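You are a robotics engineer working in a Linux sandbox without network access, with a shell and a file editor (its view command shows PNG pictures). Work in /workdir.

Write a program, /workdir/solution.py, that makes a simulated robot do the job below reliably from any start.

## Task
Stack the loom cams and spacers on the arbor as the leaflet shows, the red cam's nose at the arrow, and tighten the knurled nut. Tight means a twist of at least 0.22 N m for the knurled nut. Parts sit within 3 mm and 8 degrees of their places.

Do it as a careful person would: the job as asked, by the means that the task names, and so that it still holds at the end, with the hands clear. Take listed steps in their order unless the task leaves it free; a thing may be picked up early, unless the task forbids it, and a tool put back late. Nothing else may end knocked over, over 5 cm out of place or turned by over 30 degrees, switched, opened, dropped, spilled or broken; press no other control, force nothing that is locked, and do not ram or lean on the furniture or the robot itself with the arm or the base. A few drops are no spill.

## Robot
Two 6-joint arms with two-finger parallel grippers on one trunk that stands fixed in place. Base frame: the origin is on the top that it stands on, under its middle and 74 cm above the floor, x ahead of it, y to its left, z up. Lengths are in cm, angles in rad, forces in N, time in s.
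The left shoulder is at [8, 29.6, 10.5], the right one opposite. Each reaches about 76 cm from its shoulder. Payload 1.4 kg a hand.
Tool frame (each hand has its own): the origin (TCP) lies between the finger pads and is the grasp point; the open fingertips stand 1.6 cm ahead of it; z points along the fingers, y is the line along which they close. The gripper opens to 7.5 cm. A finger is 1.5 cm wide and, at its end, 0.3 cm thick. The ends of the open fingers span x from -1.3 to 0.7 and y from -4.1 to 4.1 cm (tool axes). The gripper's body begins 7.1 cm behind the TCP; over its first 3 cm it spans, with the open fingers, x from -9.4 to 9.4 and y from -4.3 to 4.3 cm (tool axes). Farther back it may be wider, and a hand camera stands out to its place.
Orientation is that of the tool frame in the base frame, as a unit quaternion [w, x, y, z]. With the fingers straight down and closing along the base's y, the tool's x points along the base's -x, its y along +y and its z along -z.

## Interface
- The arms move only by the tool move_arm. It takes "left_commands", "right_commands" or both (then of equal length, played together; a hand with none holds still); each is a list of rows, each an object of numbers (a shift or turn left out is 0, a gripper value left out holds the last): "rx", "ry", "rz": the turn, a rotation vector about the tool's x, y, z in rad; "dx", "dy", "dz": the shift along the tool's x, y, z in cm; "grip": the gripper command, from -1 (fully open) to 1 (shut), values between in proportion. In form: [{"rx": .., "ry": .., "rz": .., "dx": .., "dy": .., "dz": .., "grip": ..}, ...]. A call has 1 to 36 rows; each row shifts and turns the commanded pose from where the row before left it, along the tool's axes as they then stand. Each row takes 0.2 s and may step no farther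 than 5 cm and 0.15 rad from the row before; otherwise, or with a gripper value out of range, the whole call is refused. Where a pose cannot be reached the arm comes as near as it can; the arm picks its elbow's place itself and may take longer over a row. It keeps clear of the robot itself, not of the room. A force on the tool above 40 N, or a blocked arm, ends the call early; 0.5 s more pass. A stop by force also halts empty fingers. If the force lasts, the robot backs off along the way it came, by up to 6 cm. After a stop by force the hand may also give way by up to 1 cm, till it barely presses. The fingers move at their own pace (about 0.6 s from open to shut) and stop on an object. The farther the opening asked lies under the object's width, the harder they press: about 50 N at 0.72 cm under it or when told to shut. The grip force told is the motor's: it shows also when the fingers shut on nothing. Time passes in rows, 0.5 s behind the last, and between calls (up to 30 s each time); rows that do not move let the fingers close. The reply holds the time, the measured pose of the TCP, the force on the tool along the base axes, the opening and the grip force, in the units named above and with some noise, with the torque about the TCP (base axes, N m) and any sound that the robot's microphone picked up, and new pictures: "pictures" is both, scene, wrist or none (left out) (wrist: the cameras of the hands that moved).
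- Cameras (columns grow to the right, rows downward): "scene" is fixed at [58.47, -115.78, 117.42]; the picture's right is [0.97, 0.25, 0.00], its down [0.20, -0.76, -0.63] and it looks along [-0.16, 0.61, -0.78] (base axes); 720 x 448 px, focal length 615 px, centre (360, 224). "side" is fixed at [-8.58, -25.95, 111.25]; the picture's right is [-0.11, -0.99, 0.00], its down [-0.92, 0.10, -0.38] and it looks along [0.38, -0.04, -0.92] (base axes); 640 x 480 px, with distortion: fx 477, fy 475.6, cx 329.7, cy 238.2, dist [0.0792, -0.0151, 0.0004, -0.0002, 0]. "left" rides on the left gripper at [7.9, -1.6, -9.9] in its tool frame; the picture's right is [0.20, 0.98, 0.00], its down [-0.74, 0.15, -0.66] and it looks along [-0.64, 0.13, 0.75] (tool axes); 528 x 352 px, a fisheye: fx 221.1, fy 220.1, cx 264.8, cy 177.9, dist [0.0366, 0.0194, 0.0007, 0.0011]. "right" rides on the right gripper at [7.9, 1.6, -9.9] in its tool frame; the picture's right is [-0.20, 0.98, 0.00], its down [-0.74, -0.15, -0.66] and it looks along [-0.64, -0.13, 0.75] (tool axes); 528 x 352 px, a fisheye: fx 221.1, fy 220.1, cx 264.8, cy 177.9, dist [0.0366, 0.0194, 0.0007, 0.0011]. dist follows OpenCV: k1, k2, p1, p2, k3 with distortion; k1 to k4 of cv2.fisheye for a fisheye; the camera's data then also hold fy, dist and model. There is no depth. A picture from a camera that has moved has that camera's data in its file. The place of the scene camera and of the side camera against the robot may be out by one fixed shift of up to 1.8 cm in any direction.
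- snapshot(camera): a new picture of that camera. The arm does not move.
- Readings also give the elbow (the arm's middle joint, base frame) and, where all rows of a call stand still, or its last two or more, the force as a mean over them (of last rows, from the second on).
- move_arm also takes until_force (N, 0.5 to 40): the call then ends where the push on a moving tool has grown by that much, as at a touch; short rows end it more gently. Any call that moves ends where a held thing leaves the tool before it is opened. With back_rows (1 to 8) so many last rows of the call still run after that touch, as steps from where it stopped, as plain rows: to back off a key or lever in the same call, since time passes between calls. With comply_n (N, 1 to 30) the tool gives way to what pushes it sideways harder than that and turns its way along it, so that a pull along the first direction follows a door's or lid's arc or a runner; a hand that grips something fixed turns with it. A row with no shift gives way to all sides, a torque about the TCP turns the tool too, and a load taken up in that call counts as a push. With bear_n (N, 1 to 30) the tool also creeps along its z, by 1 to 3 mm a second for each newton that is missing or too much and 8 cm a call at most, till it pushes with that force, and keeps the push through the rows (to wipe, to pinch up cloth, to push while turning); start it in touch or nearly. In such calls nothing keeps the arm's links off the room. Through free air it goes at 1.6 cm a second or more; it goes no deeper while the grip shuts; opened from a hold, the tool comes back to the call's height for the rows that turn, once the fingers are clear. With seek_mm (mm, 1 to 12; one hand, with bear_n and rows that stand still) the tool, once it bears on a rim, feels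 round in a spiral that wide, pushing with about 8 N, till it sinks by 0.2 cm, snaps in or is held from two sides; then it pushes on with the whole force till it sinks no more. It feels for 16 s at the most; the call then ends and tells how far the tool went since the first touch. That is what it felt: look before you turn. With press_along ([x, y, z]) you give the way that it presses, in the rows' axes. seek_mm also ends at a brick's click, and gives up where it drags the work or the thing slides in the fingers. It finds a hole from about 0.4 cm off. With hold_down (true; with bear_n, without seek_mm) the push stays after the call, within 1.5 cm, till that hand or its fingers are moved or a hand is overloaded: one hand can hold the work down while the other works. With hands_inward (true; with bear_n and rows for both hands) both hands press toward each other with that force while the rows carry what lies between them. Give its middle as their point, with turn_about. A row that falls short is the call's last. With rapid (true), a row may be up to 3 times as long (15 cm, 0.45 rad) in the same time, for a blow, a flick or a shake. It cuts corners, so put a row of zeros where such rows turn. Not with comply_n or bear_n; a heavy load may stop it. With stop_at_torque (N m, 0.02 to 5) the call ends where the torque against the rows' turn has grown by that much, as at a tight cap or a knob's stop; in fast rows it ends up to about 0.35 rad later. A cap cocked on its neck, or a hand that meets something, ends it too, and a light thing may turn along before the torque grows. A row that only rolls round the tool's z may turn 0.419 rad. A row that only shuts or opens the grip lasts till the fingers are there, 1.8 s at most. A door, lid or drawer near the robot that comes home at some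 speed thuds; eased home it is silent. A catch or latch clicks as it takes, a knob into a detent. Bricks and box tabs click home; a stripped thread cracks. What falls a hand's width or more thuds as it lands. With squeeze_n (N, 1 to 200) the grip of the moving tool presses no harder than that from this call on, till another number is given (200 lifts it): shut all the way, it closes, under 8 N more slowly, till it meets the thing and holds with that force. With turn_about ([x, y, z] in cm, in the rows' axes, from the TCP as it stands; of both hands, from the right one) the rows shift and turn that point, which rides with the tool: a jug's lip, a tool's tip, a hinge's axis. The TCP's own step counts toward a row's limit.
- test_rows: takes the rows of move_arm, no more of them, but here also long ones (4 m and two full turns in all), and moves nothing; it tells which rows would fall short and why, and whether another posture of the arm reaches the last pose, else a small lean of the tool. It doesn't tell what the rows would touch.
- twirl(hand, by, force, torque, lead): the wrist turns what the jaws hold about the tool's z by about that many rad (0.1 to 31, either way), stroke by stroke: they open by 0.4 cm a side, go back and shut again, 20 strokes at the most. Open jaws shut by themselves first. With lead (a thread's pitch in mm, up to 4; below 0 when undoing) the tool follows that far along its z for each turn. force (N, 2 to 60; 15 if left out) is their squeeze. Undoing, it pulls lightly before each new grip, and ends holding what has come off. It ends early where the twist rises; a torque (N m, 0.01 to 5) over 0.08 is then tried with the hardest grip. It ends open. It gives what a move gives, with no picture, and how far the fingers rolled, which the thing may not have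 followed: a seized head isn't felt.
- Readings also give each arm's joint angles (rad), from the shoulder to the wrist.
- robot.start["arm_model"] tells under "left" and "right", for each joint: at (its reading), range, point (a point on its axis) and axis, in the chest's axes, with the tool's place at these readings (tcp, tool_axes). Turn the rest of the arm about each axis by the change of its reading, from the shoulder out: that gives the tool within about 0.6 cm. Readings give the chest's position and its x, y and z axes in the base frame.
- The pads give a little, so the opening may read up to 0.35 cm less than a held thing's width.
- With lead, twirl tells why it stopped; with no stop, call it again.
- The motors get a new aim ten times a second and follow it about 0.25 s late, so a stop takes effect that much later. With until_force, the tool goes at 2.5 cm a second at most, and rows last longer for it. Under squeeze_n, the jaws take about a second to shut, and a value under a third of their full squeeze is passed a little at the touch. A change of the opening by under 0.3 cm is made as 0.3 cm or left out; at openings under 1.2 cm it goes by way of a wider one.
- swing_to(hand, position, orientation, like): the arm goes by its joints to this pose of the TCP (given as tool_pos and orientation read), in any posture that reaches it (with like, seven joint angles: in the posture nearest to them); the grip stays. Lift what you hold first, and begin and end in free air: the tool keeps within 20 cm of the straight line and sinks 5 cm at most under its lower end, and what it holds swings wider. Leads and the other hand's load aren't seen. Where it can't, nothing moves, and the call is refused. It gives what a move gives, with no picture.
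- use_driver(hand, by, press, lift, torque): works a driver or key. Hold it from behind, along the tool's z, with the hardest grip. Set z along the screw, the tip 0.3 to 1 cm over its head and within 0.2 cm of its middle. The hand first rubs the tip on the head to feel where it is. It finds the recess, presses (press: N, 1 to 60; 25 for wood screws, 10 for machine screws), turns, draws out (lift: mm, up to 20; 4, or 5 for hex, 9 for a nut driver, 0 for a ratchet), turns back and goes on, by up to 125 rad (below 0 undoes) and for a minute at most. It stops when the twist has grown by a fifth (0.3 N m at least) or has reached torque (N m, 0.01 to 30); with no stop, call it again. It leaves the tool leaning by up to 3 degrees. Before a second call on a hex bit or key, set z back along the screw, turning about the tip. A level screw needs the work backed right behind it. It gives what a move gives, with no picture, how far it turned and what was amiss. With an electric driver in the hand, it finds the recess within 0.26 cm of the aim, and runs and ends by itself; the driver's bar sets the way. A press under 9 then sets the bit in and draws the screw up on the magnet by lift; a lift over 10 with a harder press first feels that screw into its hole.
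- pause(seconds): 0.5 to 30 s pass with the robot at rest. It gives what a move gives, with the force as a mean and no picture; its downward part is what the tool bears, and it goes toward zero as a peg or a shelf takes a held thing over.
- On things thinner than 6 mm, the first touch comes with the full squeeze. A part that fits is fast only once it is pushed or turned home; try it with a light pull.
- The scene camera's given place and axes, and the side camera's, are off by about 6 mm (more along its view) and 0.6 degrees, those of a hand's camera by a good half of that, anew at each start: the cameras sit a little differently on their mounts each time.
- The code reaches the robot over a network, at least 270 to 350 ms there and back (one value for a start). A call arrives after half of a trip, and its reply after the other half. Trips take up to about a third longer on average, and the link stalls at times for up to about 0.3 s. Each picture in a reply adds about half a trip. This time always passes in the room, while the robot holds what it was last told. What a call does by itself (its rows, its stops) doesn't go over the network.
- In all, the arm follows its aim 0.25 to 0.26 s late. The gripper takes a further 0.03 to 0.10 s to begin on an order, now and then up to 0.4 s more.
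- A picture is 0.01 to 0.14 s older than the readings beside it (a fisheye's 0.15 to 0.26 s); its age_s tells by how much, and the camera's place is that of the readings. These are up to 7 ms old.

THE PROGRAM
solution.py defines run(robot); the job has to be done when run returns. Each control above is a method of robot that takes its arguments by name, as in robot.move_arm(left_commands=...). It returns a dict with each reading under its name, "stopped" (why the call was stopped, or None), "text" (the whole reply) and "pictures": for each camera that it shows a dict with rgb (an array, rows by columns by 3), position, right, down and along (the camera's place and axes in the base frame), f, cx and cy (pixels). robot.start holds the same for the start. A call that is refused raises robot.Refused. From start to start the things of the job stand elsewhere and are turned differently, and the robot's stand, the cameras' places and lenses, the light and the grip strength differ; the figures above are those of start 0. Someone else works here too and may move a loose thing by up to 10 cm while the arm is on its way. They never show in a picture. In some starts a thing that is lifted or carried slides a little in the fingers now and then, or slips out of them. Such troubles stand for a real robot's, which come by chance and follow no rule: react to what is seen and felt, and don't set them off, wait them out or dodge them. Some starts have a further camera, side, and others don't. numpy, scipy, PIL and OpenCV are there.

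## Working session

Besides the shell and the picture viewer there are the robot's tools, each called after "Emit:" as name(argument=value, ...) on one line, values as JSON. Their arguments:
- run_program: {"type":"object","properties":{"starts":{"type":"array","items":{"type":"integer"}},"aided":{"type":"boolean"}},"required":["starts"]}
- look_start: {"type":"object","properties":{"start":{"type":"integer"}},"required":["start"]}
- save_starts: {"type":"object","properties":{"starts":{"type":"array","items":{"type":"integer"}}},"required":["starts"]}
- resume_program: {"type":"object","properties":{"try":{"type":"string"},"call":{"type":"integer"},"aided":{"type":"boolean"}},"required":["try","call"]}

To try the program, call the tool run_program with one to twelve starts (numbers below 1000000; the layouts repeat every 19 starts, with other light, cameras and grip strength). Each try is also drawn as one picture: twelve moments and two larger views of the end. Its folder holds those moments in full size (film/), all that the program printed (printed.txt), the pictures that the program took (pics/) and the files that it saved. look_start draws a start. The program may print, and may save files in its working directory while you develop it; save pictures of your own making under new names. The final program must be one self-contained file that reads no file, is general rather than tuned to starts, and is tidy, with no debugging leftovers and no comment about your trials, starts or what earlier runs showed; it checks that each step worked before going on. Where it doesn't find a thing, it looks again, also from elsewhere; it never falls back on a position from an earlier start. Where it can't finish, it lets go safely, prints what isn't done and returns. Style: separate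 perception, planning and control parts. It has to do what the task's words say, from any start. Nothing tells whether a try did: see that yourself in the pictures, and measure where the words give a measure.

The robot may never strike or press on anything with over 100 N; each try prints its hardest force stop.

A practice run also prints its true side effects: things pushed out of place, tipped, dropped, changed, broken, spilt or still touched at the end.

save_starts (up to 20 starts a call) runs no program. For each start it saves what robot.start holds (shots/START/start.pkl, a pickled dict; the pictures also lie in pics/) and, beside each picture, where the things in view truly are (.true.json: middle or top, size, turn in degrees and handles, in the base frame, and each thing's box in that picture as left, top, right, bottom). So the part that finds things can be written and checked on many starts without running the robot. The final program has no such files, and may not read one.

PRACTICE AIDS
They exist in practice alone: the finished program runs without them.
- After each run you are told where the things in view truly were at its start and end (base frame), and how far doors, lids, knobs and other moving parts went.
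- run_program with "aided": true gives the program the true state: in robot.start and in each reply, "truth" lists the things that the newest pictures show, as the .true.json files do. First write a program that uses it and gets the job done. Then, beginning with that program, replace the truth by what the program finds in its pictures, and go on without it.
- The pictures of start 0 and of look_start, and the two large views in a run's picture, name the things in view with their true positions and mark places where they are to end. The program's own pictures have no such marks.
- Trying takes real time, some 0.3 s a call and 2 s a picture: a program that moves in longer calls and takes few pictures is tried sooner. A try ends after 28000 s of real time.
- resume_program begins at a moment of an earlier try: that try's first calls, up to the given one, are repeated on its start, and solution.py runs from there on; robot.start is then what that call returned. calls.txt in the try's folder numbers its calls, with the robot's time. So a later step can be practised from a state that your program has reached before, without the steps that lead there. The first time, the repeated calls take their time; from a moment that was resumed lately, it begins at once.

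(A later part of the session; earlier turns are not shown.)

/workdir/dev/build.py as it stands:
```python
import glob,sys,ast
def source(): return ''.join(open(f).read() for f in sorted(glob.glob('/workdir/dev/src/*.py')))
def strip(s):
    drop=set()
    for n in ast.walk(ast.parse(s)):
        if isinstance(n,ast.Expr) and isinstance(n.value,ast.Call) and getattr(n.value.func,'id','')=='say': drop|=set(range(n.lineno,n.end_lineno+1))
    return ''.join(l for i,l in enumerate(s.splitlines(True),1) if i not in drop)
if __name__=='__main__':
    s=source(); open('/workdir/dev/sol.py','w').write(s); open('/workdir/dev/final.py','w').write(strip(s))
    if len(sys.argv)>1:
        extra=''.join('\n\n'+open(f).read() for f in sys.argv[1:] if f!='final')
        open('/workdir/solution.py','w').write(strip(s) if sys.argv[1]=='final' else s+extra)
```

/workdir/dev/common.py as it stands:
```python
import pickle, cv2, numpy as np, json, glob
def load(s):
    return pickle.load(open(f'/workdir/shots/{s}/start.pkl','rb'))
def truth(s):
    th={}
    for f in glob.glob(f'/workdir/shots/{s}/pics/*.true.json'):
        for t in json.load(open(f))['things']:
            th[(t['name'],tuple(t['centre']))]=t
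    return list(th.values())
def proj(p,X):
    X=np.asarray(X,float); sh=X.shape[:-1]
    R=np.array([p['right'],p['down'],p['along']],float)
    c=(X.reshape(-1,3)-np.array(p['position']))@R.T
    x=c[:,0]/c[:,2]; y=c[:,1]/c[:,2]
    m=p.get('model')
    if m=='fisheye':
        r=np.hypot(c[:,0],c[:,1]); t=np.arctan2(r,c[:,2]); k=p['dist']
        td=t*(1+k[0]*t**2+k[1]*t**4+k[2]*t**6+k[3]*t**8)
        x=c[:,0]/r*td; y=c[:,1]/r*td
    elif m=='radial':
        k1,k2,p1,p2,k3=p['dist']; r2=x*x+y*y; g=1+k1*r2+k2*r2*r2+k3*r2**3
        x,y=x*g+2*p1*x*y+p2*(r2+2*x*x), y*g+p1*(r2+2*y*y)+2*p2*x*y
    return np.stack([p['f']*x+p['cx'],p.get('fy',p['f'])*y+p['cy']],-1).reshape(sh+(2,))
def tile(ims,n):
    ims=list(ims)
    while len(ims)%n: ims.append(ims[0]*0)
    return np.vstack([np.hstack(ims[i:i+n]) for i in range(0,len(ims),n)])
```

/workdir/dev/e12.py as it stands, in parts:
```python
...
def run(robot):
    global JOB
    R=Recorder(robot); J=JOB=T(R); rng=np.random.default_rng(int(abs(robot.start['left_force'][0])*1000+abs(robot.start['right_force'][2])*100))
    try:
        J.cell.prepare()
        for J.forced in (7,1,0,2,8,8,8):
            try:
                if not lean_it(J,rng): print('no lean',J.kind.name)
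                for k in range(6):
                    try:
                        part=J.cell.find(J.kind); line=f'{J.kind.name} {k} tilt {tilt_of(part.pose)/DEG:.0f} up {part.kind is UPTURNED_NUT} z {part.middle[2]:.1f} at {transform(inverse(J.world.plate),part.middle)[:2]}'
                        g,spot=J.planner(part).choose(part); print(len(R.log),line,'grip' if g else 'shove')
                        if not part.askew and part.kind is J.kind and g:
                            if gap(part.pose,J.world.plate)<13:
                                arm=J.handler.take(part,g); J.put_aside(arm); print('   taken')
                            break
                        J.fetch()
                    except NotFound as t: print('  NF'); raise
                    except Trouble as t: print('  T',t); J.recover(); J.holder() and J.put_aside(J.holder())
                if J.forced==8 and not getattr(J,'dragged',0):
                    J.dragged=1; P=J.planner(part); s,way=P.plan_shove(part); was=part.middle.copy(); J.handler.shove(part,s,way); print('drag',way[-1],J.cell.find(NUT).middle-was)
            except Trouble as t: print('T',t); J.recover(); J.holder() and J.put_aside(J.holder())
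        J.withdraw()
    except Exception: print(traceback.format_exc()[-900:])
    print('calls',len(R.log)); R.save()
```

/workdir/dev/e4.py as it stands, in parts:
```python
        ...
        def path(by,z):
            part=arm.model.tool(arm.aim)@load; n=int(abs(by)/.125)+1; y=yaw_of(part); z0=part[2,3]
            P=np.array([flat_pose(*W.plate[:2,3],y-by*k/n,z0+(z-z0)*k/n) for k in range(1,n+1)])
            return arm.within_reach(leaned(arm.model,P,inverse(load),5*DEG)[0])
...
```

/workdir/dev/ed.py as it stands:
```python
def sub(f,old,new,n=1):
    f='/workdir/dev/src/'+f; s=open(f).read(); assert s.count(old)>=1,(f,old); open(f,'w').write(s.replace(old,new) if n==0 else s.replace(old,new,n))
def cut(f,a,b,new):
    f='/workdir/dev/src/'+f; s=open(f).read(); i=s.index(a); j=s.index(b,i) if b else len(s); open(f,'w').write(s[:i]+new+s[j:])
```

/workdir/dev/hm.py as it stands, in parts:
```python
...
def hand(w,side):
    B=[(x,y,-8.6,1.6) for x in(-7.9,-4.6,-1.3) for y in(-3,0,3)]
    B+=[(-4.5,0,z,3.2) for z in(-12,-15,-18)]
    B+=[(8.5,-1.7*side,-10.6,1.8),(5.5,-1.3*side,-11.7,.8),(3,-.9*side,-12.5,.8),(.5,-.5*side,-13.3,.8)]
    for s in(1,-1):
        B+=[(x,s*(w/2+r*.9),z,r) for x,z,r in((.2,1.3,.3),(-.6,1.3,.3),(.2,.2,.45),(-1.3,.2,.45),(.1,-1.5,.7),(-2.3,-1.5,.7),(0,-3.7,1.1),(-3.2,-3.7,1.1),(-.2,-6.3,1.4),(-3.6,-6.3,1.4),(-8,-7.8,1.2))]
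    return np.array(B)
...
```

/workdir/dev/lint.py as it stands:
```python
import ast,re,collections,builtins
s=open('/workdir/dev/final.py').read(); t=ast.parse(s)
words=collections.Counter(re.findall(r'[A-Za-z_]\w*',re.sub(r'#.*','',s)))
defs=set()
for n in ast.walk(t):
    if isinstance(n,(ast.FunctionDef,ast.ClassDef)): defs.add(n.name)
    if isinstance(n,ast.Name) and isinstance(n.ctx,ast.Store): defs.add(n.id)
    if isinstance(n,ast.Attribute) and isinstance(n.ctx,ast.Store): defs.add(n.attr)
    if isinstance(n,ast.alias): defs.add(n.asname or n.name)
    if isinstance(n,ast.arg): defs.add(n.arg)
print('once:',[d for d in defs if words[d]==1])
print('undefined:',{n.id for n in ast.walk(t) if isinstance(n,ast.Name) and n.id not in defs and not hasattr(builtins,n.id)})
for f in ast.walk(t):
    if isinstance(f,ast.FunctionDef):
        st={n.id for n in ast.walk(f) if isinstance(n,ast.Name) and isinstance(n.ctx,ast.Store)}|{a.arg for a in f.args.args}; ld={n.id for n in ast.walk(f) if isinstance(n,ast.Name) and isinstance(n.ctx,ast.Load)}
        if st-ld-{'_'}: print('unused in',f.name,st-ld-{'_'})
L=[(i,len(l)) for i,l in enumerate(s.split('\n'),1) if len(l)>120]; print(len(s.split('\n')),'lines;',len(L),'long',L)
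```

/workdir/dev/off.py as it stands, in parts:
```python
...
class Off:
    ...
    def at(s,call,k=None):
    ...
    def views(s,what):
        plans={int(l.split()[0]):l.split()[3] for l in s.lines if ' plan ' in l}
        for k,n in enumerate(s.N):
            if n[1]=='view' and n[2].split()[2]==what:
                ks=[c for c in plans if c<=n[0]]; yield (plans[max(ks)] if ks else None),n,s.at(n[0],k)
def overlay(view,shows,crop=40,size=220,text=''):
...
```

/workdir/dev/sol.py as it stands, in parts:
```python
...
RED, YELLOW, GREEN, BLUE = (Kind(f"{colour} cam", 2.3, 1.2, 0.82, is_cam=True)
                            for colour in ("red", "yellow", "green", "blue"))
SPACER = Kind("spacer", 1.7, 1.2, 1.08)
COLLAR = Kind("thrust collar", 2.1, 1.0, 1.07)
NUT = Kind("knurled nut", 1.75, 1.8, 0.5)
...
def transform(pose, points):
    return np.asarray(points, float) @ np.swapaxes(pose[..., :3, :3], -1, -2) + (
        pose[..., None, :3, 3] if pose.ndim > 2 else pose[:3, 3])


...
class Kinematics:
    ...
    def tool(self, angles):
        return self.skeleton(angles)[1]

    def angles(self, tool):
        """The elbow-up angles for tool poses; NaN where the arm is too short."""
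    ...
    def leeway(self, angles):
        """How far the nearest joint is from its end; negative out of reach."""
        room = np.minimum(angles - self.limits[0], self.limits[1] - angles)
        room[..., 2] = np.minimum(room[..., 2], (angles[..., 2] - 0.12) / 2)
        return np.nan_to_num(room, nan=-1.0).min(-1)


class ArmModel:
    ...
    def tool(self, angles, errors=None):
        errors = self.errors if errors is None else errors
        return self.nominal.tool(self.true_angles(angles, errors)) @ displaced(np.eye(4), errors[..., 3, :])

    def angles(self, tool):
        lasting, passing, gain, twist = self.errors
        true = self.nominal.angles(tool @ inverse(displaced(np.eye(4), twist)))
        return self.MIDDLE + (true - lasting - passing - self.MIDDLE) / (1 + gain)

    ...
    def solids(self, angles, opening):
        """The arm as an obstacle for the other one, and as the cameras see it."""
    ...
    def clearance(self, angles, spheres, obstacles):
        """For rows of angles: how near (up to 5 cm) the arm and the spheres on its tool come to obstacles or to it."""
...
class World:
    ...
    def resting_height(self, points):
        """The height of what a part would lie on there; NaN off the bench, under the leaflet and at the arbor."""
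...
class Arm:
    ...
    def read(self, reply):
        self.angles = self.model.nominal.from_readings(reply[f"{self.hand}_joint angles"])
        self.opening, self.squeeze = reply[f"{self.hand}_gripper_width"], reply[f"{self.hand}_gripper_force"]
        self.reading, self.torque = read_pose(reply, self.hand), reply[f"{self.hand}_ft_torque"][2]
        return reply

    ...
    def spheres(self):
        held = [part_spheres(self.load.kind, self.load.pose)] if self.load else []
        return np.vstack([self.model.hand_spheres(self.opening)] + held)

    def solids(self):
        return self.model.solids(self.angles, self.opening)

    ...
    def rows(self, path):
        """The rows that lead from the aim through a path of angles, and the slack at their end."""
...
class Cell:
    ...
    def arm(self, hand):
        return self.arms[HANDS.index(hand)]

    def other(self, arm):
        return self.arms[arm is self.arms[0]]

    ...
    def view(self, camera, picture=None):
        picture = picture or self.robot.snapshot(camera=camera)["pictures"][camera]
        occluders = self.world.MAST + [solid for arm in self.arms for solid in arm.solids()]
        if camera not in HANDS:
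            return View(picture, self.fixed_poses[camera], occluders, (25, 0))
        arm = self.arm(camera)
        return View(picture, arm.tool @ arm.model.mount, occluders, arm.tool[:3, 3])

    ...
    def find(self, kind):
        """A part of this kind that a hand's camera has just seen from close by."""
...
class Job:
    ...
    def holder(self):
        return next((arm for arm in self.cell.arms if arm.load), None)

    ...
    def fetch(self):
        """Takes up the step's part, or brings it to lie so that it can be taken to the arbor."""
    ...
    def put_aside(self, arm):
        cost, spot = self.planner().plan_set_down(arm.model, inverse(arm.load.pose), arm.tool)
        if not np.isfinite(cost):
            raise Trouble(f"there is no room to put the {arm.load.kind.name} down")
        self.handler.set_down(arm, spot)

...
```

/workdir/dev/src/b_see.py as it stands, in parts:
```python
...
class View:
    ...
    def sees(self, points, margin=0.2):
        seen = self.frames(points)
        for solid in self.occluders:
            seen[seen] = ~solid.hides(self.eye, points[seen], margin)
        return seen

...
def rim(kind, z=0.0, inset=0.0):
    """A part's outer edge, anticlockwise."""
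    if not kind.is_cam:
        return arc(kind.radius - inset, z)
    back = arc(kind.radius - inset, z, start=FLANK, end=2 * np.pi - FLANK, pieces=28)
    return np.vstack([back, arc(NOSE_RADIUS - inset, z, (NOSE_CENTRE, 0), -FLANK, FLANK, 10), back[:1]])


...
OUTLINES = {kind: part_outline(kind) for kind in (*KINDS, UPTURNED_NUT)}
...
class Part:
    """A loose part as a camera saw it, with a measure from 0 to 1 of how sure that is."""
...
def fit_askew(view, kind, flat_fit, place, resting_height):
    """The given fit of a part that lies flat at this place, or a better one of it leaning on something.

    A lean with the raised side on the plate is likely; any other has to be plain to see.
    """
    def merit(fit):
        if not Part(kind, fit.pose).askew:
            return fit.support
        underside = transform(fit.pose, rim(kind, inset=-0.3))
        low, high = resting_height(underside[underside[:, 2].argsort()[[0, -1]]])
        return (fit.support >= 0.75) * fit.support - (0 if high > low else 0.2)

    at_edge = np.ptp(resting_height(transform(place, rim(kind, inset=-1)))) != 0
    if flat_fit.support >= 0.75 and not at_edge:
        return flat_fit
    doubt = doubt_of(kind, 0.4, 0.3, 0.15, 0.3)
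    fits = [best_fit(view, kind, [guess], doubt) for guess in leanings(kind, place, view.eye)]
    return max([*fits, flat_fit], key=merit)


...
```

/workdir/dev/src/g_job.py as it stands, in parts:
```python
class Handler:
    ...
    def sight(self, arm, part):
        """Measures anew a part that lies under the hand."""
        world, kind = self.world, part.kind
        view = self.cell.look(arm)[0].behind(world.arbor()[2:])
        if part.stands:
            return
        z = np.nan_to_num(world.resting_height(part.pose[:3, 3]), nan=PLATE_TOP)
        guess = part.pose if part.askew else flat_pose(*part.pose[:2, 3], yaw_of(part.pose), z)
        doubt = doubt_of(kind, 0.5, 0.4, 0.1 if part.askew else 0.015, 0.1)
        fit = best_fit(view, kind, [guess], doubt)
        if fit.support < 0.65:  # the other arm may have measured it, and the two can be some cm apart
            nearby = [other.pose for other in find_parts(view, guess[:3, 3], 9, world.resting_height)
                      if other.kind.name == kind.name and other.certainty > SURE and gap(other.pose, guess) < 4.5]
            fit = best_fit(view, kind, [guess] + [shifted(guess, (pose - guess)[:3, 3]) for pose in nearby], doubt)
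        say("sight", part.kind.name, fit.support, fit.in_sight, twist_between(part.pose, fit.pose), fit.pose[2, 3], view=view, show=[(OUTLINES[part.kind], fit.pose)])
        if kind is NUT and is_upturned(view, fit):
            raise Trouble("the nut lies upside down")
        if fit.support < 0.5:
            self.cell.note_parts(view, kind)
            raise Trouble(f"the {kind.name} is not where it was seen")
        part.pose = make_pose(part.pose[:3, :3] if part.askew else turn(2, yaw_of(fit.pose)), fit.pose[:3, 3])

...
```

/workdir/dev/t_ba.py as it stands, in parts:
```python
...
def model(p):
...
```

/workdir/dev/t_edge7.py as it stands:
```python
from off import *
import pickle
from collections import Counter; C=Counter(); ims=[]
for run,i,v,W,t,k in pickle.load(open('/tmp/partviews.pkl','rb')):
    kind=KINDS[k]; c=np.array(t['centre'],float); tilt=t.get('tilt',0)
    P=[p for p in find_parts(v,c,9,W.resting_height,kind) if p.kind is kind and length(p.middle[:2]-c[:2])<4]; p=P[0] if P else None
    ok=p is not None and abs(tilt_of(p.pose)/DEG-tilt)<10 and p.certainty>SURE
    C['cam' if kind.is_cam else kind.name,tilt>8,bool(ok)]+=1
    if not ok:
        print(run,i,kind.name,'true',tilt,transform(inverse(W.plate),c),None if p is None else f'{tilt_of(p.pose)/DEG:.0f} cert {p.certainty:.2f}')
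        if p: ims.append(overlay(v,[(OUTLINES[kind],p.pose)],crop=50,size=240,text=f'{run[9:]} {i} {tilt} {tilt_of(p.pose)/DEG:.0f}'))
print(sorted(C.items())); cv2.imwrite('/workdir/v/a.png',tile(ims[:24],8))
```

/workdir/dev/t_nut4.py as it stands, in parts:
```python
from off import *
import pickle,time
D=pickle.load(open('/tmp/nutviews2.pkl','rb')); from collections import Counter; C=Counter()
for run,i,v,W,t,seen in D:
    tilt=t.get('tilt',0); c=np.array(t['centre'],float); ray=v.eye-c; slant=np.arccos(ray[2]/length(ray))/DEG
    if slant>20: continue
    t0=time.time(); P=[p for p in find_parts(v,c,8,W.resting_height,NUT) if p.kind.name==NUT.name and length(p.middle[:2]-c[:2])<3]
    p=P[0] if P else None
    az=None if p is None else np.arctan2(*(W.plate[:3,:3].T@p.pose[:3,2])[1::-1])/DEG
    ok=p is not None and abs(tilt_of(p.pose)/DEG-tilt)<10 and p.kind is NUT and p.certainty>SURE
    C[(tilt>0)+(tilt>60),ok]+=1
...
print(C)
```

View /workdir/v/a.png

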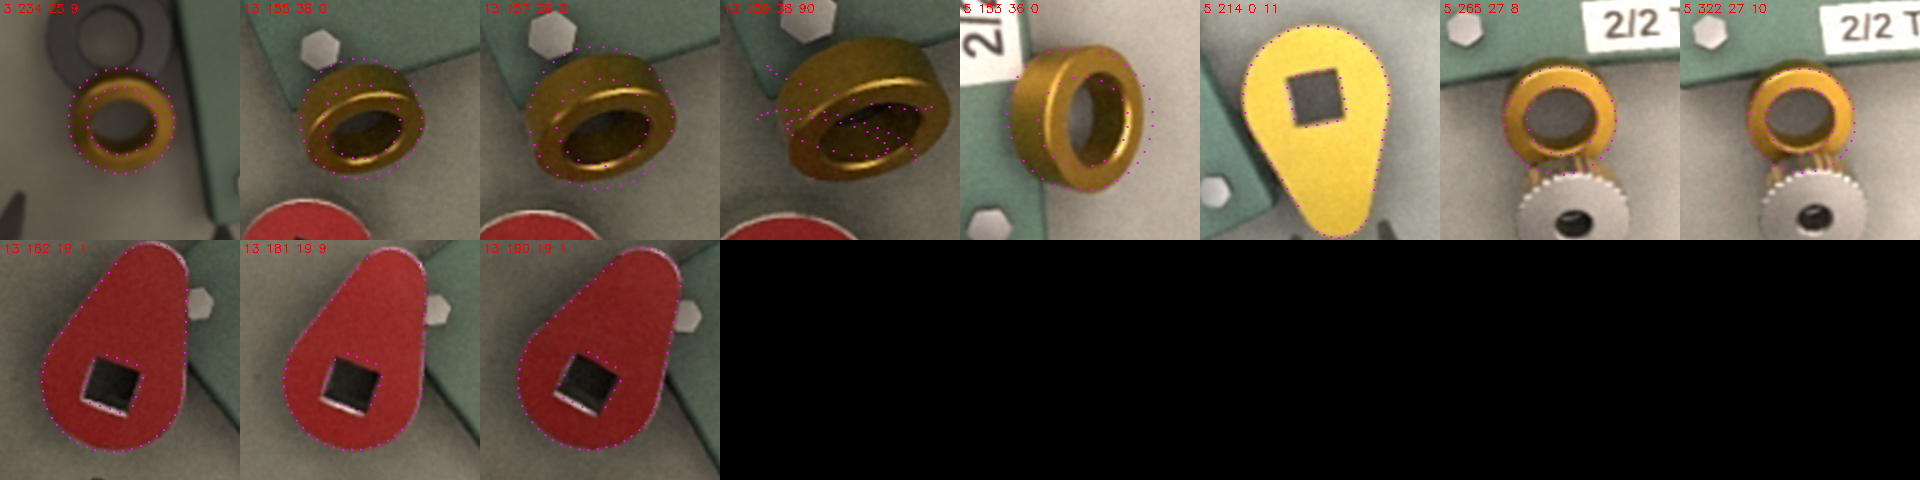

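```bash
cd /workdir && export OMP_NUM_THREADS=1 OPENBLAS_NUM_THREADS=1 && python - <<'EOF'
import sys; sys.path.insert(0,'/workdir/dev')
from ed import *
cut('b_see.py','''    A lean with the raised side on the plate is likely''','''    at_edge = np.ptp''','''    A lean on the plate's edge is likely, and any other has to be plain to see; a part cannot lie flat in the plate.
    """
    def merit(fit):
        if not Part(kind, fit.pose).askew:
            edge = transform(fit.pose, rim(kind, inset=0.4))
            return fit.support - 0.2 * (resting_height(edge) - edge[:, 2] > 0.7).any()
        edge = transform(fit.pose, rim(kind, inset=-0.3))
        under = resting_height(edge[edge[:, 2].argsort()])
        on_plate = (under[2 * len(under) // 3:] > under[0]).any()
        return (fit.support >= 0.75) * fit.support - 0.2 * (not on_plate)

''')
EOF
python dev/build.py && python dev/t_edge7.py && python dev/t_nut4.py
```

```text
043_start3 234 spacer true 25 [-12.39   0.62   1.2 ] 9 cert 0.70
043_start13 155 spacer true 38 [-9.43  2.18  1.5 ] 0 cert 0.30
043_start13 157 spacer true 38 [-9.43  2.18  1.5 ] 0 cert 0.22
043_start13 159 spacer true 38 [-9.43  2.18  1.5 ] 90 cert 0.46
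044_start5 153 spacer true 36 [-4.51 -6.25  1.5 ] 0 cert 0.25
044_start5 214 yellow cam true 0 [10.78 -3.9   0.6 ] 11 cert 0.81
044_start5 265 spacer true 27 [-4.6  -6.91  1.3 ] 8 cert 0.76
044_start5 322 spacer true 27 [-4.57 -6.93  1.3 ] 10 cert 0.74
[(('cam', False, False), 1), (('cam', False, True), 59), (('cam', True, True), 31), (('spacer', False, True), 14), (('spacer', True, False), 7), (('spacer', True, True), 22), (('thrust collar', False, True), 17), (('thrust collar', True, True), 8)]
043_start3 264 true 35 slant 7 None 0.9
044_start5 272 true 26 slant 12 5 az 57 cert 0.51 up False 0.7
044_start5 296 true 26 slant 7 0 az -104 cert 0.33 up False 0.4
044_start5 315 true 26 slant 9 0 az -26 cert 0.59 up False 0.4
044_start5 322 true 26 slant 7 0 az -104 cert 0.35 up False 0.4
044_start13 345 true 36 slant 7 22 az 114 cert 0.61 up False 0.5
Counter({(1, np.True_): 69, (0, np.True_): 49, (1, False): 6})
```

```bash
cd /workdir && export OMP_NUM_THREADS=1 OPENBLAS_NUM_THREADS=1 && python - <<'EOF'
s=open('dev/e12.py').read()
s=s.replace("for J.forced in (7,1,0,2,8,8,8):","for J.forced in (8,8,1,8,0,8,7,8):")
s=s.replace("""                        part=J.cell.find(J.kind); line""","""                        J.holder() and J.put_aside(J.holder())
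                        part=J.cell.find(J.kind); line""")
s=s.replace("""                        J.fetch()
""","""                        find=J.cell.find; J.cell.find=lambda kind:part
                        try: J.fetch()
                        finally: J.cell.find=find
""")
open('dev/e12.py','w').write(s)
EOF
python dev/lint.py; python dev/build.py dev/rec.py dev/e12.py; cat dev/e7.py
```

```text
once: ['__add__']
undefined: {'trouble', 'refusal'}
2111 lines; 0 long []
real_run=run; real_init=Job.__init__; real_lower=Handler.lower; real_step=Job.do_step; DONE=set()
def init(s,robot):
    global JOB,RNG
    real_init(s,robot); JOB=s; RNG=np.random.default_rng(int(abs(robot.start['left_tool_pos'][0])*1000))
Job.__init__=init
def truth(tag):
    W=JOB.world; T=[r for _,_,r in REC.log if r.get('truth')][-1]['truth']; say('TRUTH',tag,[(t['name'][:6],transform(inverse(W.plate),t['centre']).round(1).tolist(),t['tilt']) for t in T if 'leaf' not in t['name'] and (t.get('tilt',0)>3 or t['centre'][2]>12)])
def lower(s,arm,step,z,lag):
    if step not in DONE and step in DROPS and z>13:
        DONE.add(step); arm.reach(shifted(s.on_arbor(arm,step,13.8 if step<8 else 14.2,RNG.uniform(-.4,.4)),bearing(RNG.uniform(0,6.3))*RNG.uniform(0,.35 if step<8 else .1)),.2,1)
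        arm.set_opening(7); say('SABOTAGE drop',step); JOB.cell.look(arm); truth('drop'); arm.squeeze=0; raise Trouble('sabotage')
    return real_lower(s,arm,step,z,lag)
Handler.lower=lower
def flip(J,topple):
    H=J.handler; part=J.cell.find(J.kind); P=J.planner(part); c,g,spot=P.plan_upending(part.pose)
    if not np.isfinite(c): return say('no flip')
    part=H.set_down(H.take(part,g),spot)
    if topple:
        k=part.kind; part.kind=UPTURNED_NUT; H.shove(part,*J.planner(part).plan_shove(part)); part.kind=k
    J.world.fallen.add(J.kind); say('SABOTAGE flip',J.kind.name,topple)
def do_step(J):
    global DROPS
    if J.step==0: DROPS=set(RNG.choice(8,3,replace=False))|({8} if RNG.random()<.5 else set())
    try:
        if J.step==5: flip(J,False)
        if J.step==8: flip(J,RNG.random()<.6)
    except Trouble as e: say('TROUBLE in sabotage',e); J.recover()
    real_step(J)
Job.do_step=do_step
def run(robot):
    R=Recorder(robot)
    try: real_run(R)
    except Exception: print(traceback.format_exc()[-600:])
    print('calls',len(R.log)); R.save()
```

Emit:
run_program(starts=[2,5,9,13], aided=true)

```text
start 2: the program ran to its end; ended at 1475 s after 555 calls; force stops 0; side effects: none; picture: runs/045_start2/film.png
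truly, at the start (base frame, cm): loom cam middle [28.8, 20.1, 0.6], turned 97.0 degrees; cam spacer middle [6.9, 7.0, 0.6], turned 102.0 degrees; loom cam middle [17.3, -16.1, 0.6], turned 74.0 degrees; cam spacer middle [27.1, 27.3, 0.6], turned 5.0 degrees; loom cam middle [24.4, 35.9, 0.6], turned 80.0 degrees; cam spacer middle [10.1, -1.4, 0.6], turned -44.0 degrees; loom cam middle [22.8, -2.2, 0.6], turned 54.0 degrees; thrust collar middle [32.7, -3.3, 0.5], turned -74.0 degrees; knurled nut middle [31.3, -23.7, 0.9], turned 110.0 degrees; cam leaflet middle [51.0, 6.8, 13.3], turned -86.0 degrees
truly, at the end (base frame, cm): loom cam middle [19.6, 24.9, 0.6], turned 42.0 degrees; cam spacer middle [19.1, 18.5, 1.5], turned 170.0 degrees; loom cam middle [17.3, -16.1, 0.6], turned 74.0 degrees; cam spacer middle [27.1, 27.3, 0.6], turned 5.0 degrees; loom cam middle [24.4, 35.9, 0.6], turned 80.0 degrees; cam spacer middle [7.2, -5.9, 0.6], turned 43.0 degrees; loom cam middle [22.8, -2.2, 0.6], turned 54.0 degrees; thrust collar middle [13.3, -8.8, 0.5], turned 115.0 degrees; knurled nut middle [5.6, 10.3, 0.9], turned -114.0 degrees
80 knurled nut 0 tilt 31 up False z 1.3 at [-9.84 -1.96] grip
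  T the left arm stopped short: out of reach
94 knurled nut 1 tilt 32 up False z 1.4 at [-9.8  -1.94] grip
117 knurled nut 2 tilt 10 up False z 1.1 at [-14.28   1.01] grip
T the knurled nut is not where it was seen
154 knurled nut 0 tilt 33 up False z 1.5 at [-9.75 -2.98] shove
  T the knurled nut is not where it was seen
164 knurled nut 1 tilt 35 up False z 1.7 at [-9.7  -2.98] shove
181 knurled nut 2 tilt 7 up False z 1.2 at [-10.3   -4.66] grip
   taken
239 spacer 0 tilt 20 up False z 0.9 at [-9.51  2.34] shove
  T the spacer is not where it was seen
248 spacer 1 tilt 8 up False z 0.5 at [10.48 -6.76] grip
   taken
T the left arm stopped short: out of reach
306 red cam 0 tilt 23 up False z 1.4 at [ 5.55 -6.81] shove
333 red cam 1 tilt 20 up False z 1.3 at [ 5.02 -7.43] shove
350 red cam 2 tilt 5 up False z 0.6 at [ 4.09 -8.39] shove
367 red cam 3 tilt 0 up False z 0.5 at [ 0.95 -9.59] grip
   taken
410 knurled nut 0 tilt 38 up False z 1.5 at [ 9.59 -1.93] grip
435 knurled nut 1 tilt 0 up False z 0.4 at [21.29  6.69] grip
461 thrust collar 0 tilt 29 up False z 1.4 at [ 9.47 -3.13] grip
484 thrust collar 1 tilt 1 up False z 0.8 at [17.83 -3.31] grip
517 knurled nut 0 tilt 32 up False z 1.4 at [ 4.09 -6.72] shove
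531 knurled nut 1 tilt 2 up False z 1.0 at [ 6.71 -7.35] grip
   taken
calls 556

start 5: the program ran to its end; ended at 1092 s after 422 calls; force stops 0; side effects: none; picture: runs/045_start5/film.png
truly, at the start (base frame, cm): loom cam middle [33.7, 23.5, 0.6], turned 105.0 degrees; cam spacer middle [39.7, 33.2, 0.6], turned -38.0 degrees; loom cam middle [30.8, -25.1, 0.6], turned 179.0 degrees; cam spacer middle [32.1, 36.0, 0.6], turned 80.0 degrees; loom cam middle [22.5, 28.2, 0.6], turned -140.0 degrees; cam spacer middle [15.4, -0.2, 0.6], turned 157.0 degrees; loom cam middle [36.0, -7.7, 0.6], turned -177.0 degrees; thrust collar middle [13.0, -16.2, 0.5], turned 150.0 degrees; knurled nut middle [44.1, -12.8, 0.9], turned -59.0 degrees; cam leaflet middle [60.3, 2.9, 13.3], turned -91.0 degrees
truly, at the end (base frame, cm): loom cam middle [33.4, 22.3, 0.6], turned 105.0 degrees; cam spacer middle [39.7, 33.2, 0.6], turned -38.0 degrees; loom cam middle [30.8, -25.1, 0.6], turned 179.0 degrees; cam spacer middle [32.1, 36.0, 0.6], turned 80.0 degrees; loom cam middle [22.5, 28.2, 0.6], turned -140.0 degrees; cam spacer middle [15.9, 7.5, 0.6], turned -80.0 degrees; loom cam middle [36.0, -7.7, 0.6], turned -177.0 degrees; thrust collar middle [27.7, -16.1, 0.5], turned -9.0 degrees; knurled nut middle [32.1, -13.8, 0.9], turned -35.0 degrees
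62 knurled nut 0 tilt 90 up False z 1.8 at [10.71 -0.07] shove
72 knurled nut 1 tilt 36 up False z 1.6 at [9.64 2.14] grip
  T the right arm stopped short: stopped in row 10 (right hand): the held thing left the tool; the commanded pose is now the measured one
89 knurled nut 2 tilt 0 up False z 0.3 at [16.35  5.44] grip
T the nut lies upside down
no lean knurled nut
98 knurled nut 0 tilt 0 up True z 0.6 at [16.21  5.34] grip
131 knurled nut 1 tilt 0 up False z 0.9 at [18.74  3.84] grip
160 spacer 0 tilt 3 up False z 2.0 at [-4.5  -5.21] grip
   taken
212 knurled nut 0 tilt 46 up False z 1.6 at [ 5.1  -6.47] grip
244 knurled nut 1 tilt 0 up False z 0.9 at [ 12.34 -10.55] grip
T the left arm stopped short: stopped in row 9 (left hand): the held thing left the tool; the commanded pose is now the measured one
298 knurled nut 0 tilt 31 up False z 1.5 at [ 9.95 -2.11] grip
321 knurled nut 1 tilt 8 up False z 1.1 at [17.36 -6.12] grip
344 thrust collar 0 tilt 26 up False z 1.3 at [ 9.62 -1.21] grip
367 thrust collar 1 tilt 0 up False z 0.8 at [20.03  0.84] grip
390 knurled nut 0 tilt 90 up False z 1.8 at [11.36  1.8 ] shove
399 knurled nut 1 tilt 29 up False z 1.4 at [9.97 3.17] grip
420 knurled nut 2 tilt 0 up False z 0.8 at [17.73  5.31] grip
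calls 423

start 9: the program ran to its end; ended at 1035 s after 421 calls; force stops 0; side effects: none; picture: runs/045_start9/film.png
truly, at the start (base frame, cm): loom cam middle [36.6, 13.1, 0.6], turned -39.0 degrees; cam spacer middle [29.5, 22.3, 0.6], turned -61.0 degrees; loom cam middle [34.1, -14.3, 0.6], turned 153.0 degrees; cam spacer middle [34.8, 39.5, 0.6], turned -37.0 degrees; loom cam middle [15.6, 43.0, 0.6], turned 92.0 degrees; cam spacer middle [7.9, -8.9, 0.6], turned -154.0 degrees; loom cam middle [22.6, -5.7, 0.6], turned 176.0 degrees; thrust collar middle [15.8, 5.3, 0.5], turned 153.0 degrees; knurled nut middle [33.8, -28.3, 0.9], turned 176.0 degrees; cam leaflet middle [60.1, 4.3, 13.3], turned -96.0 degrees
truly, at the end (base frame, cm): loom cam middle [39.1, 15.6, 0.6], turned 71.0 degrees; cam spacer middle [18.2, 20.1, 1.7], turned 136.0 degrees; loom cam middle [34.1, -14.3, 0.6], turned 153.0 degrees; cam spacer middle [34.8, 39.5, 0.6], turned -37.0 degrees; loom cam middle [15.6, 43.0, 0.6], turned 92.0 degrees; cam spacer middle [7.9, -8.9, 0.6], turned -154.0 degrees; loom cam middle [22.6, -5.7, 0.6], turned 176.0 degrees; thrust collar middle [22.3, 24.1, 0.5], turned -44.0 degrees; knurled nut middle [30.7, 28.3, 0.9], turned 63.0 degrees
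T the right arm stopped short: stopped in row 4 (right hand): the held thing left the tool; the commanded pose is now the measured one
66 knurled nut 0 tilt 41 up False z 1.6 at [9.5  3.23] grip
90 knurled nut 1 tilt 9 up False z 1.1 at [ 7.94 10.65] grip
drag [ 0.8  -4.53  0.  ] [ 0.27 -3.2  -0.07]
131 spacer 0 tilt 33 up False z 1.4 at [-5.83 -6.5 ] grip
  T the left arm stopped short: stopped in row 16 (left hand): the held thing left the tool; the commanded pose is now the measured one
154 spacer 1 tilt 1 up False z -0.0 at [-30.14   7.95] grip
T the left arm stopped short: stopped in row 6 (left hand): the held thing left the tool; the commanded pose is now the measured one
200 red cam 0 tilt 19 up False z 1.6 at [-5.76  6.26] shove
211 red cam 1 tilt 1 up False z 0.6 at [-5.68  8.32] grip
   taken
261 knurled nut 0 tilt 90 up False z 1.8 at [10.69  0.68] shove
272 knurled nut 1 tilt 36 up False z 1.3 at [9.57 0.52] grip
295 knurled nut 2 tilt 0 up False z 0.7 at [14.94  5.32] grip
324 thrust collar 0 tilt 29 up False z 1.4 at [-9.5  -1.59] grip
  T the left arm stopped short: stopped in row 6 (left hand): the held thing left the tool; the commanded pose is now the measured one
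337 thrust collar 1 tilt 27 up False z 1.3 at [-9.63 -1.65] grip
359 thrust collar 2 tilt 0 up False z 0.8 at [-15.09  -4.48] grip
392 knurled nut 0 tilt 31 up False z 1.6 at [-9.82  0.92] grip
418 knurled nut 1 tilt 0 up False z 0.8 at [-19.3    3.67] grip
calls 422

start 13: the program ran to its end; ended at 1104 s after 464 calls; force stops 0; side effects: none; picture: runs/045_start13/film.png
truly, at the start (base frame, cm): loom cam middle [47.8, 27.1, 0.6], turned -5.0 degrees; cam spacer middle [29.9, 32.4, 0.6], turned 68.0 degrees; loom cam middle [18.1, 1.5, 0.6], turned 168.0 degrees; cam spacer middle [56.1, 36.5, 0.6], turned 153.0 degrees; loom cam middle [33.2, 50.7, 0.6], turned 125.0 degrees; cam spacer middle [17.0, 32.4, 0.6], turned 152.0 degrees; loom cam middle [40.2, 15.0, 0.6], turned 24.0 degrees; thrust collar middle [-0.5, 13.8, 0.5], turned -28.0 degrees; knurled nut middle [18.8, -12.8, 0.9], turned -132.0 degrees; cam leaflet middle [54.5, 3.4, 13.3], turned -131.0 degrees
truly, at the end (base frame, cm): loom cam middle [43.8, 32.8, 0.6], turned -52.0 degrees; cam spacer middle [24.8, 9.1, 0.6], turned -133.0 degrees; loom cam middle [18.1, 1.5, 0.6], turned 168.0 degrees; cam spacer middle [56.1, 36.5, 0.6], turned 153.0 degrees; loom cam middle [33.2, 50.7, 0.6], turned 125.0 degrees; cam spacer middle [17.0, 32.4, 0.6], turned 152.0 degrees; loom cam middle [40.2, 14.9, 0.6], turned 23.0 degrees; thrust collar middle [12.9, 11.2, 0.5], turned -57.0 degrees; knurled nut middle [21.3, 15.8, 0.9], turned 22.0 degrees; cam leaflet middle [54.5, 3.4, 13.3], turned -131.0 degrees
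76 knurled nut 0 tilt 90 up False z 1.8 at [-8.76  7.68] shove
90 knurled nut 1 tilt 0 up True z 1.0 at [-8.61  8.98] grip
124 knurled nut 2 tilt 9 up False z 1.2 at [11.24 13.53] grip
T the knurled nut is not where it was seen
161 knurled nut 0 tilt 35 up False z 1.6 at [ 9.68 -1.6 ] grip
182 knurled nut 1 tilt 7 up False z 1.1 at [13.82 -4.77] grip
208 spacer 0 tilt 36 up False z 1.5 at [9.34 2.71] grip
231 spacer 1 tilt 0 up False z 0.6 at [15.11  4.37] grip
260 knurled nut 0 tilt 90 up False z 1.8 at [-3.34  8.69] shove
270 knurled nut 1 tilt 0 up True z 0.6 at [-5.03 11.85] grip
306 knurled nut 2 tilt 8 up False z 1.3 at [-28.24  -4.62] grip
329 red cam 0 tilt 25 up False z 1.5 at [-9.63  1.31] shove
344 red cam 1 tilt 0 up False z 0.7 at [-15.41  -0.2 ] grip
371 knurled nut 0 tilt 32 up False z 1.5 at [9.78 0.24] grip
394 knurled nut 1 tilt 8 up False z 1.1 at [13.76 -3.65] grip
T the left arm stopped short: stopped in row 25 (left hand): the held thing left the tool; the commanded pose is now the measured one
437 knurled nut 0 tilt 32 up False z 1.4 at [ 9.79 -3.21] grip
462 knurled nut 1 tilt 9 up False z 1.1 at [12.86 -3.  ] grip
calls 465
```

```bash
cd /workdir && export OMP_NUM_THREADS=1 OPENBLAS_NUM_THREADS=1 && for r in 045_start5 045_start9 045_start13; do echo == $r; grep -B5 "left the tool" runs/$r/say.txt | cut -c1-150; done; for r in 044_start5 044_start9 044_start13 043_start5 043_start9 043_start13; do echo $r $(grep -c "left the tool" runs/$r/say.txt) $(grep -c " grip " runs/$r/say.txt); done
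```

```text
== 045_start5
76 t229 miss 2.40 [-0.01  0.04 -0.06]
78 t232 sight knurled nut 0.79 1.00 [-0.07 -0.01 -0.04  1.91  1.96  1.5 ] 0.81
78 t232 miss 0 [-0.15 -0.08 -0.01]
79 t234 grip 3.45 51.00
81 t237 load 0.59 True [ 0.05 -0.02  0.01  0.1  -0.15  0.  ] [ 9.34  2.11  4.87 31.46 24.11 94.71]
83 t248 CALL move_arm stopped in row 10 (right hand): the held thing left the tool; the commanded pose is now the measured one []
--
253 t696 sight red cam 1.00 1.00 [ 0.02  0.09 -0.06  0.3   0.32  0.36] -0.32
253 t696 miss 1.80 [-0.04  0.03 -0.03]
255 t699 sight red cam 1.00 1.00 [-0.04  0.01 -0.04  0.66  0.26  0.11] -0.35
255 t699 miss 0 [0.06 0.05 0.03]
256 t702 grip 4.51 50.30
257 t704 CALL move_arm stopped in row 9 (left hand): the held thing left the tool; the commanded pose is now the measured one []
== 045_start9
32 t116 miss 2.40 [ 0.05 -0.   -0.09]
34 t118 sight knurled nut 0.83 1.00 [-0.04  0.12 -0.21  0.16 -0.01  0.  ] -0.21
34 t118 miss 0 [-0.07  0.04 -0.12]
35 t121 grip 3.42 52.30
37 t123 load 0.76 False [ 0.07  0.21 -0.24 -1.4   0.87 -0.  ] [37.55  6.54  3.8  -1.54 -0.17 88.5 ]
38 t126 CALL move_arm stopped in row 4 (right hand): the held thing left the tool; the commanded pose is now the measured one []
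--
136 t365 miss 1.80 [-0.08  0.06 -0.18]
138 t367 sight spacer 1.00 1.00 [ 0.04 -0.    0.02 -1.03 -2.72 -0.83] 0.86
138 t367 miss 0 [-0.02 -0.06  0.03]
139 t370 grip 3.28 52.10
141 t372 load 0.74 True [-0.03 -0.03  0.06  0.43 -0.74 -0.  ] [ -6.11  -6.36   5.1   29.57 -21.86  78.28]
142 t377 CALL move_arm stopped in row 16 (left hand): the held thing left the tool; the commanded pose is now the measured one []
--
168 t475 sight knurled nut 0.79 1.00 [ 0.27  0.4  -0.59 -0.22  0.44 -0.  ] -0.11
168 t475 miss 0 [ 0.21  0.64 -0.84]
170 t477 sight knurled nut 0.67 1.00 [ 0.04  0.06 -0.11 -0.2  -0.08  0.  ] -0.22
170 t477 miss 0 [-0.01 -0.06 -0.04]
171 t480 grip 3.42 52.20
172 t482 CALL move_arm stopped in row 6 (left hand): the held thing left the tool; the commanded pose is now the measured one []
--
328 t828 sight thrust collar 0.73 1.00 [-0.01 -0.    0.01  0.23 -0.7   0.38] 0.96
328 t828 miss 1.60 [0.13 0.06 0.15]
330 t830 sight thrust collar 0.71 1.00 [-0.01  0.01 -0.05  0.18 -0.76  0.41] 0.91
330 t830 miss 0 [-0.02  0.15 -0.02]
331 t832 grip 4.06 52.10
332 t834 CALL move_arm stopped in row 6 (left hand): the held thing left the tool; the commanded pose is now the measured one []
== 045_start13
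401 t967 miss 1.60 [-0.01  0.1  -0.19]
403 t969 sight thrust collar 0.79 1.00 [ 0.14  0.04 -0.09  0.18  0.62 -0.  ] 0.22
403 t969 miss 0 [ 0.05 -0.06 -0.07]
404 t972 grip 4.08 59.80
406 t975 load 0.81 False [-0.03  0.   -0.03 -0.    0.68  0.  ] [ 29.72 -16.91   4.64  -0.66  -0.01 135.07]
407 t982 CALL move_arm stopped in row 25 (left hand): the held thing left the tool; the commanded pose is now the measured one []
044_start5 0 7
044_start9 0 11
044_start13 0 13
043_start5 0 1
043_start9 0 1
043_start13 0 6
```

```bash
cd /workdir && export OMP_NUM_THREADS=1 OPENBLAS_NUM_THREADS=1 && cat > dev/t_nut7.py <<'EOF'
from off import *
ims=[]
for run in ('045_start2','045_start5','045_start9','045_start13'):
    O=Off(run)
    for name,n,v in O.views('sight'):
        w=n[2].split(); sup=float(w[5] if w[4][0].isalpha() else w[4])
        if sup<0.55:
            kind=NUT if 'knurl' in n[2] else SPACER if 'spacer' in n[2] else COLLAR if 'collar' in n[2] else RED
            print(run,n[2][:130]); ims.append(overlay(v,[(OUTLINES[kind],n[5][0])],crop=70,size=320,text=f'{run[9:]} {n[0]} {sup}'))
cv2.imwrite('/workdir/v/a.png',tile(ims[:18],6))
EOF
python dev/t_nut7.py
```

```text
045_start2 121 t338 sight knurled nut 0.00 0.00 [ 0.    0.    0.22  0.    0.   -0.  ] 0.00
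045_start2 159 t414 sight knurled nut 0.00 0.00 [0. 0. 0. 0. 0. 0.] 0.99
045_start2 241 t617 sight spacer 0.46 1.00 [ 0.07 -0.07 -0.05 -3.03  2.39 -0.82] 0.34
045_start13 130 t345 sight knurled nut 0.00 0.00 [ 0.    0.   -0.29  0.    0.    0.  ] 0.00
```

View /workdir/v/a.png

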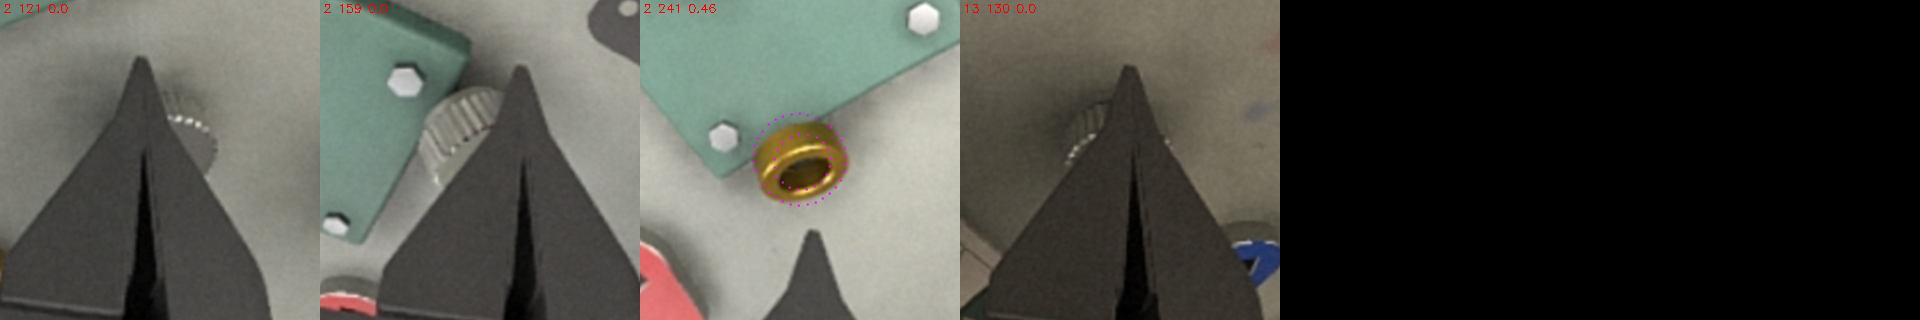

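```bash
cd /workdir && export OMP_NUM_THREADS=1 OPENBLAS_NUM_THREADS=1 && python - <<'EOF'
import sys; sys.path.insert(0,'/workdir/dev')
from ed import *
sub('b_see.py','''    return max([*fits, flat_fit], key=merit)''','''    best = max([flat_fit, *fits], key=merit)
    return best if Part(kind, best.pose).askew else flat_fit''')
sub('g_job.py','''        """Measures anew a part that lies under the hand."""''','''        """Measures anew a part that lies under the hand, unless it stands on edge or the fingers hide it."""''')
sub('g_job.py','''        if part.stands:
            return
        z = np''','''        if part.stands or view.sees(transform(part.pose, rim(kind, kind.height))).mean() < 0.3:
            return
        z = np''')
EOF
python dev/build.py && cat > dev/t_oor5.py <<'EOF'
from off import *
import os
for run in sorted(os.path.basename(p) for p in glob.glob('/workdir/runs/04[0345]_*')):
    O=Off(run)
    for i,(name,k,r) in enumerate(O.log):
        if name=='move_arm' and 'out of reach' in r['text']:
            h='left' if 'left_commands' in k else 'right'; rows=k[h+'_commands']
            if 'grip' in rows[0]: continue
            O.at(i); a=O.J.cell.arm(h); b=O.J.cell.other(a)
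            print(run,i,h,len(rows),'ang',a.angles,'tool',a.tool[:3,3],'own',a.model.clearance(a.angles[None],a.spheres(),[]),'mast',a.model.clearance(a.angles[None],a.spheres(),O.J.world.MAST),'other',a.model.clearance(a.angles[None],a.spheres(),b.solids()),'lee',a.model.nominal.leeway(a.angles).round(2),'open',a.opening)
            print('     ',[l for l in r['text'].split('\n') if 'out of reach' in l][0][:260])
EOF
python dev/t_oor5.py
```

```text
040_start95006 245 left 20 ang [-0.07 -0.53  2.3   1.38  0.04  0.87] tool [16.59 32.19  3.74] own [0.95] mast [0.95] other [0.95] lee 0.4 open 0.0
      left hand out of reach, approached as far as the arm can: row 19 (row 19: the arm would meet the robot's body; short by 0.3 cm and 0.0 rad)
043_start13 120 left 7 ang [-1.77 -0.22  2.08  1.32  0.03 -0.5 ] tool [ 0.04 14.7   4.72] own [2.14] mast [0.82] other [2.14] lee 0.13 open 6.19
      left hand out of reach, approached as far as the arm can: row 6 (row 6: the arm would meet the robot's body; short by 0.6 cm and 0.0 rad)
044_start13 385 left 4 ang [ 0.26 -0.6   2.42  1.24  0.41 -1.91] tool [23.79 23.39  5.01] own [0.9] mast [0.9] other [0.9] lee 0.15 open 6.53
      left hand out of reach, approached as far as the arm can: row 2 (row 2: the arm would meet the robot's body; short by 0.4 cm and 0.0 rad)
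044_start13 387 left 3 ang [ 0.26 -0.61  2.42  1.25  0.41 -1.91] tool [23.77 23.38  5.13] own [0.47] mast [0.47] other [0.47] lee 0.15 open 7.49
      left hand out of reach, approached as far as the arm can: row 1 (row 1: the arm would meet the robot's body; short by 0.9 cm and 0.017 rad)
044_start13 389 left 2 ang [ 0.26 -0.61  2.42  1.25  0.41 -1.91] tool [23.83 23.39  5.19] own [0.5] mast [0.5] other [0.5] lee 0.15 open 7.49
      left hand out of reach, approached as far as the arm can: row 1 (row 1: the arm would meet the robot's body; short by 1.5 cm and 0.017 rad)
044_start13 391 left 2 ang [ 0.26 -0.61  2.42  1.25  0.41 -1.91] tool [23.83 23.39  5.19] own [0.5] mast [0.5] other [0.5] lee 0.15 open 7.49
      left hand out of reach, approached as far as the arm can: row 1 (row 1: the arm would meet the robot's body; short by 1.4 cm and 0.017 rad)
045_start2 88 left 5 ang [-0.66 -0.52  2.28  1.27  0.35  0.78] tool [16.11 19.49  3.95] own [0.63] mast [0.63] other [0.63] lee 0.5 open 5.53
      left hand out of reach, approached as far as the arm can: row 3 (row 3: the arm would meet the robot's body; short by 0.6 cm and 0.0 rad)
045_start2 278 left 5 ang [-1.6  -0.29  2.17  1.29  0.06 -0.55] tool [ 3.13 15.27  3.46] own [0.79] mast [0.79] other [0.79] lee 0.3 open 5.45
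      left hand out of reach, approached as far as the arm can: row 2 (row 2: the arm would meet the robot's body; short by 0.4 cm and 0.0 rad)
```

```bash
cd /workdir && export OMP_NUM_THREADS=1 OPENBLAS_NUM_THREADS=1 && sed -i 's/P.plan_upending(part.pose)/P.plan_righting(Part(UPTURNED_NUT,part.pose))/' dev/e7.py && python dev/lint.py && python dev/build.py dev/rec.py dev/e7.py && cp -r dev/src dev/src_046
```

```text
once: ['__add__']
undefined: {'trouble', 'refusal'}
2112 lines; 0 long []
```

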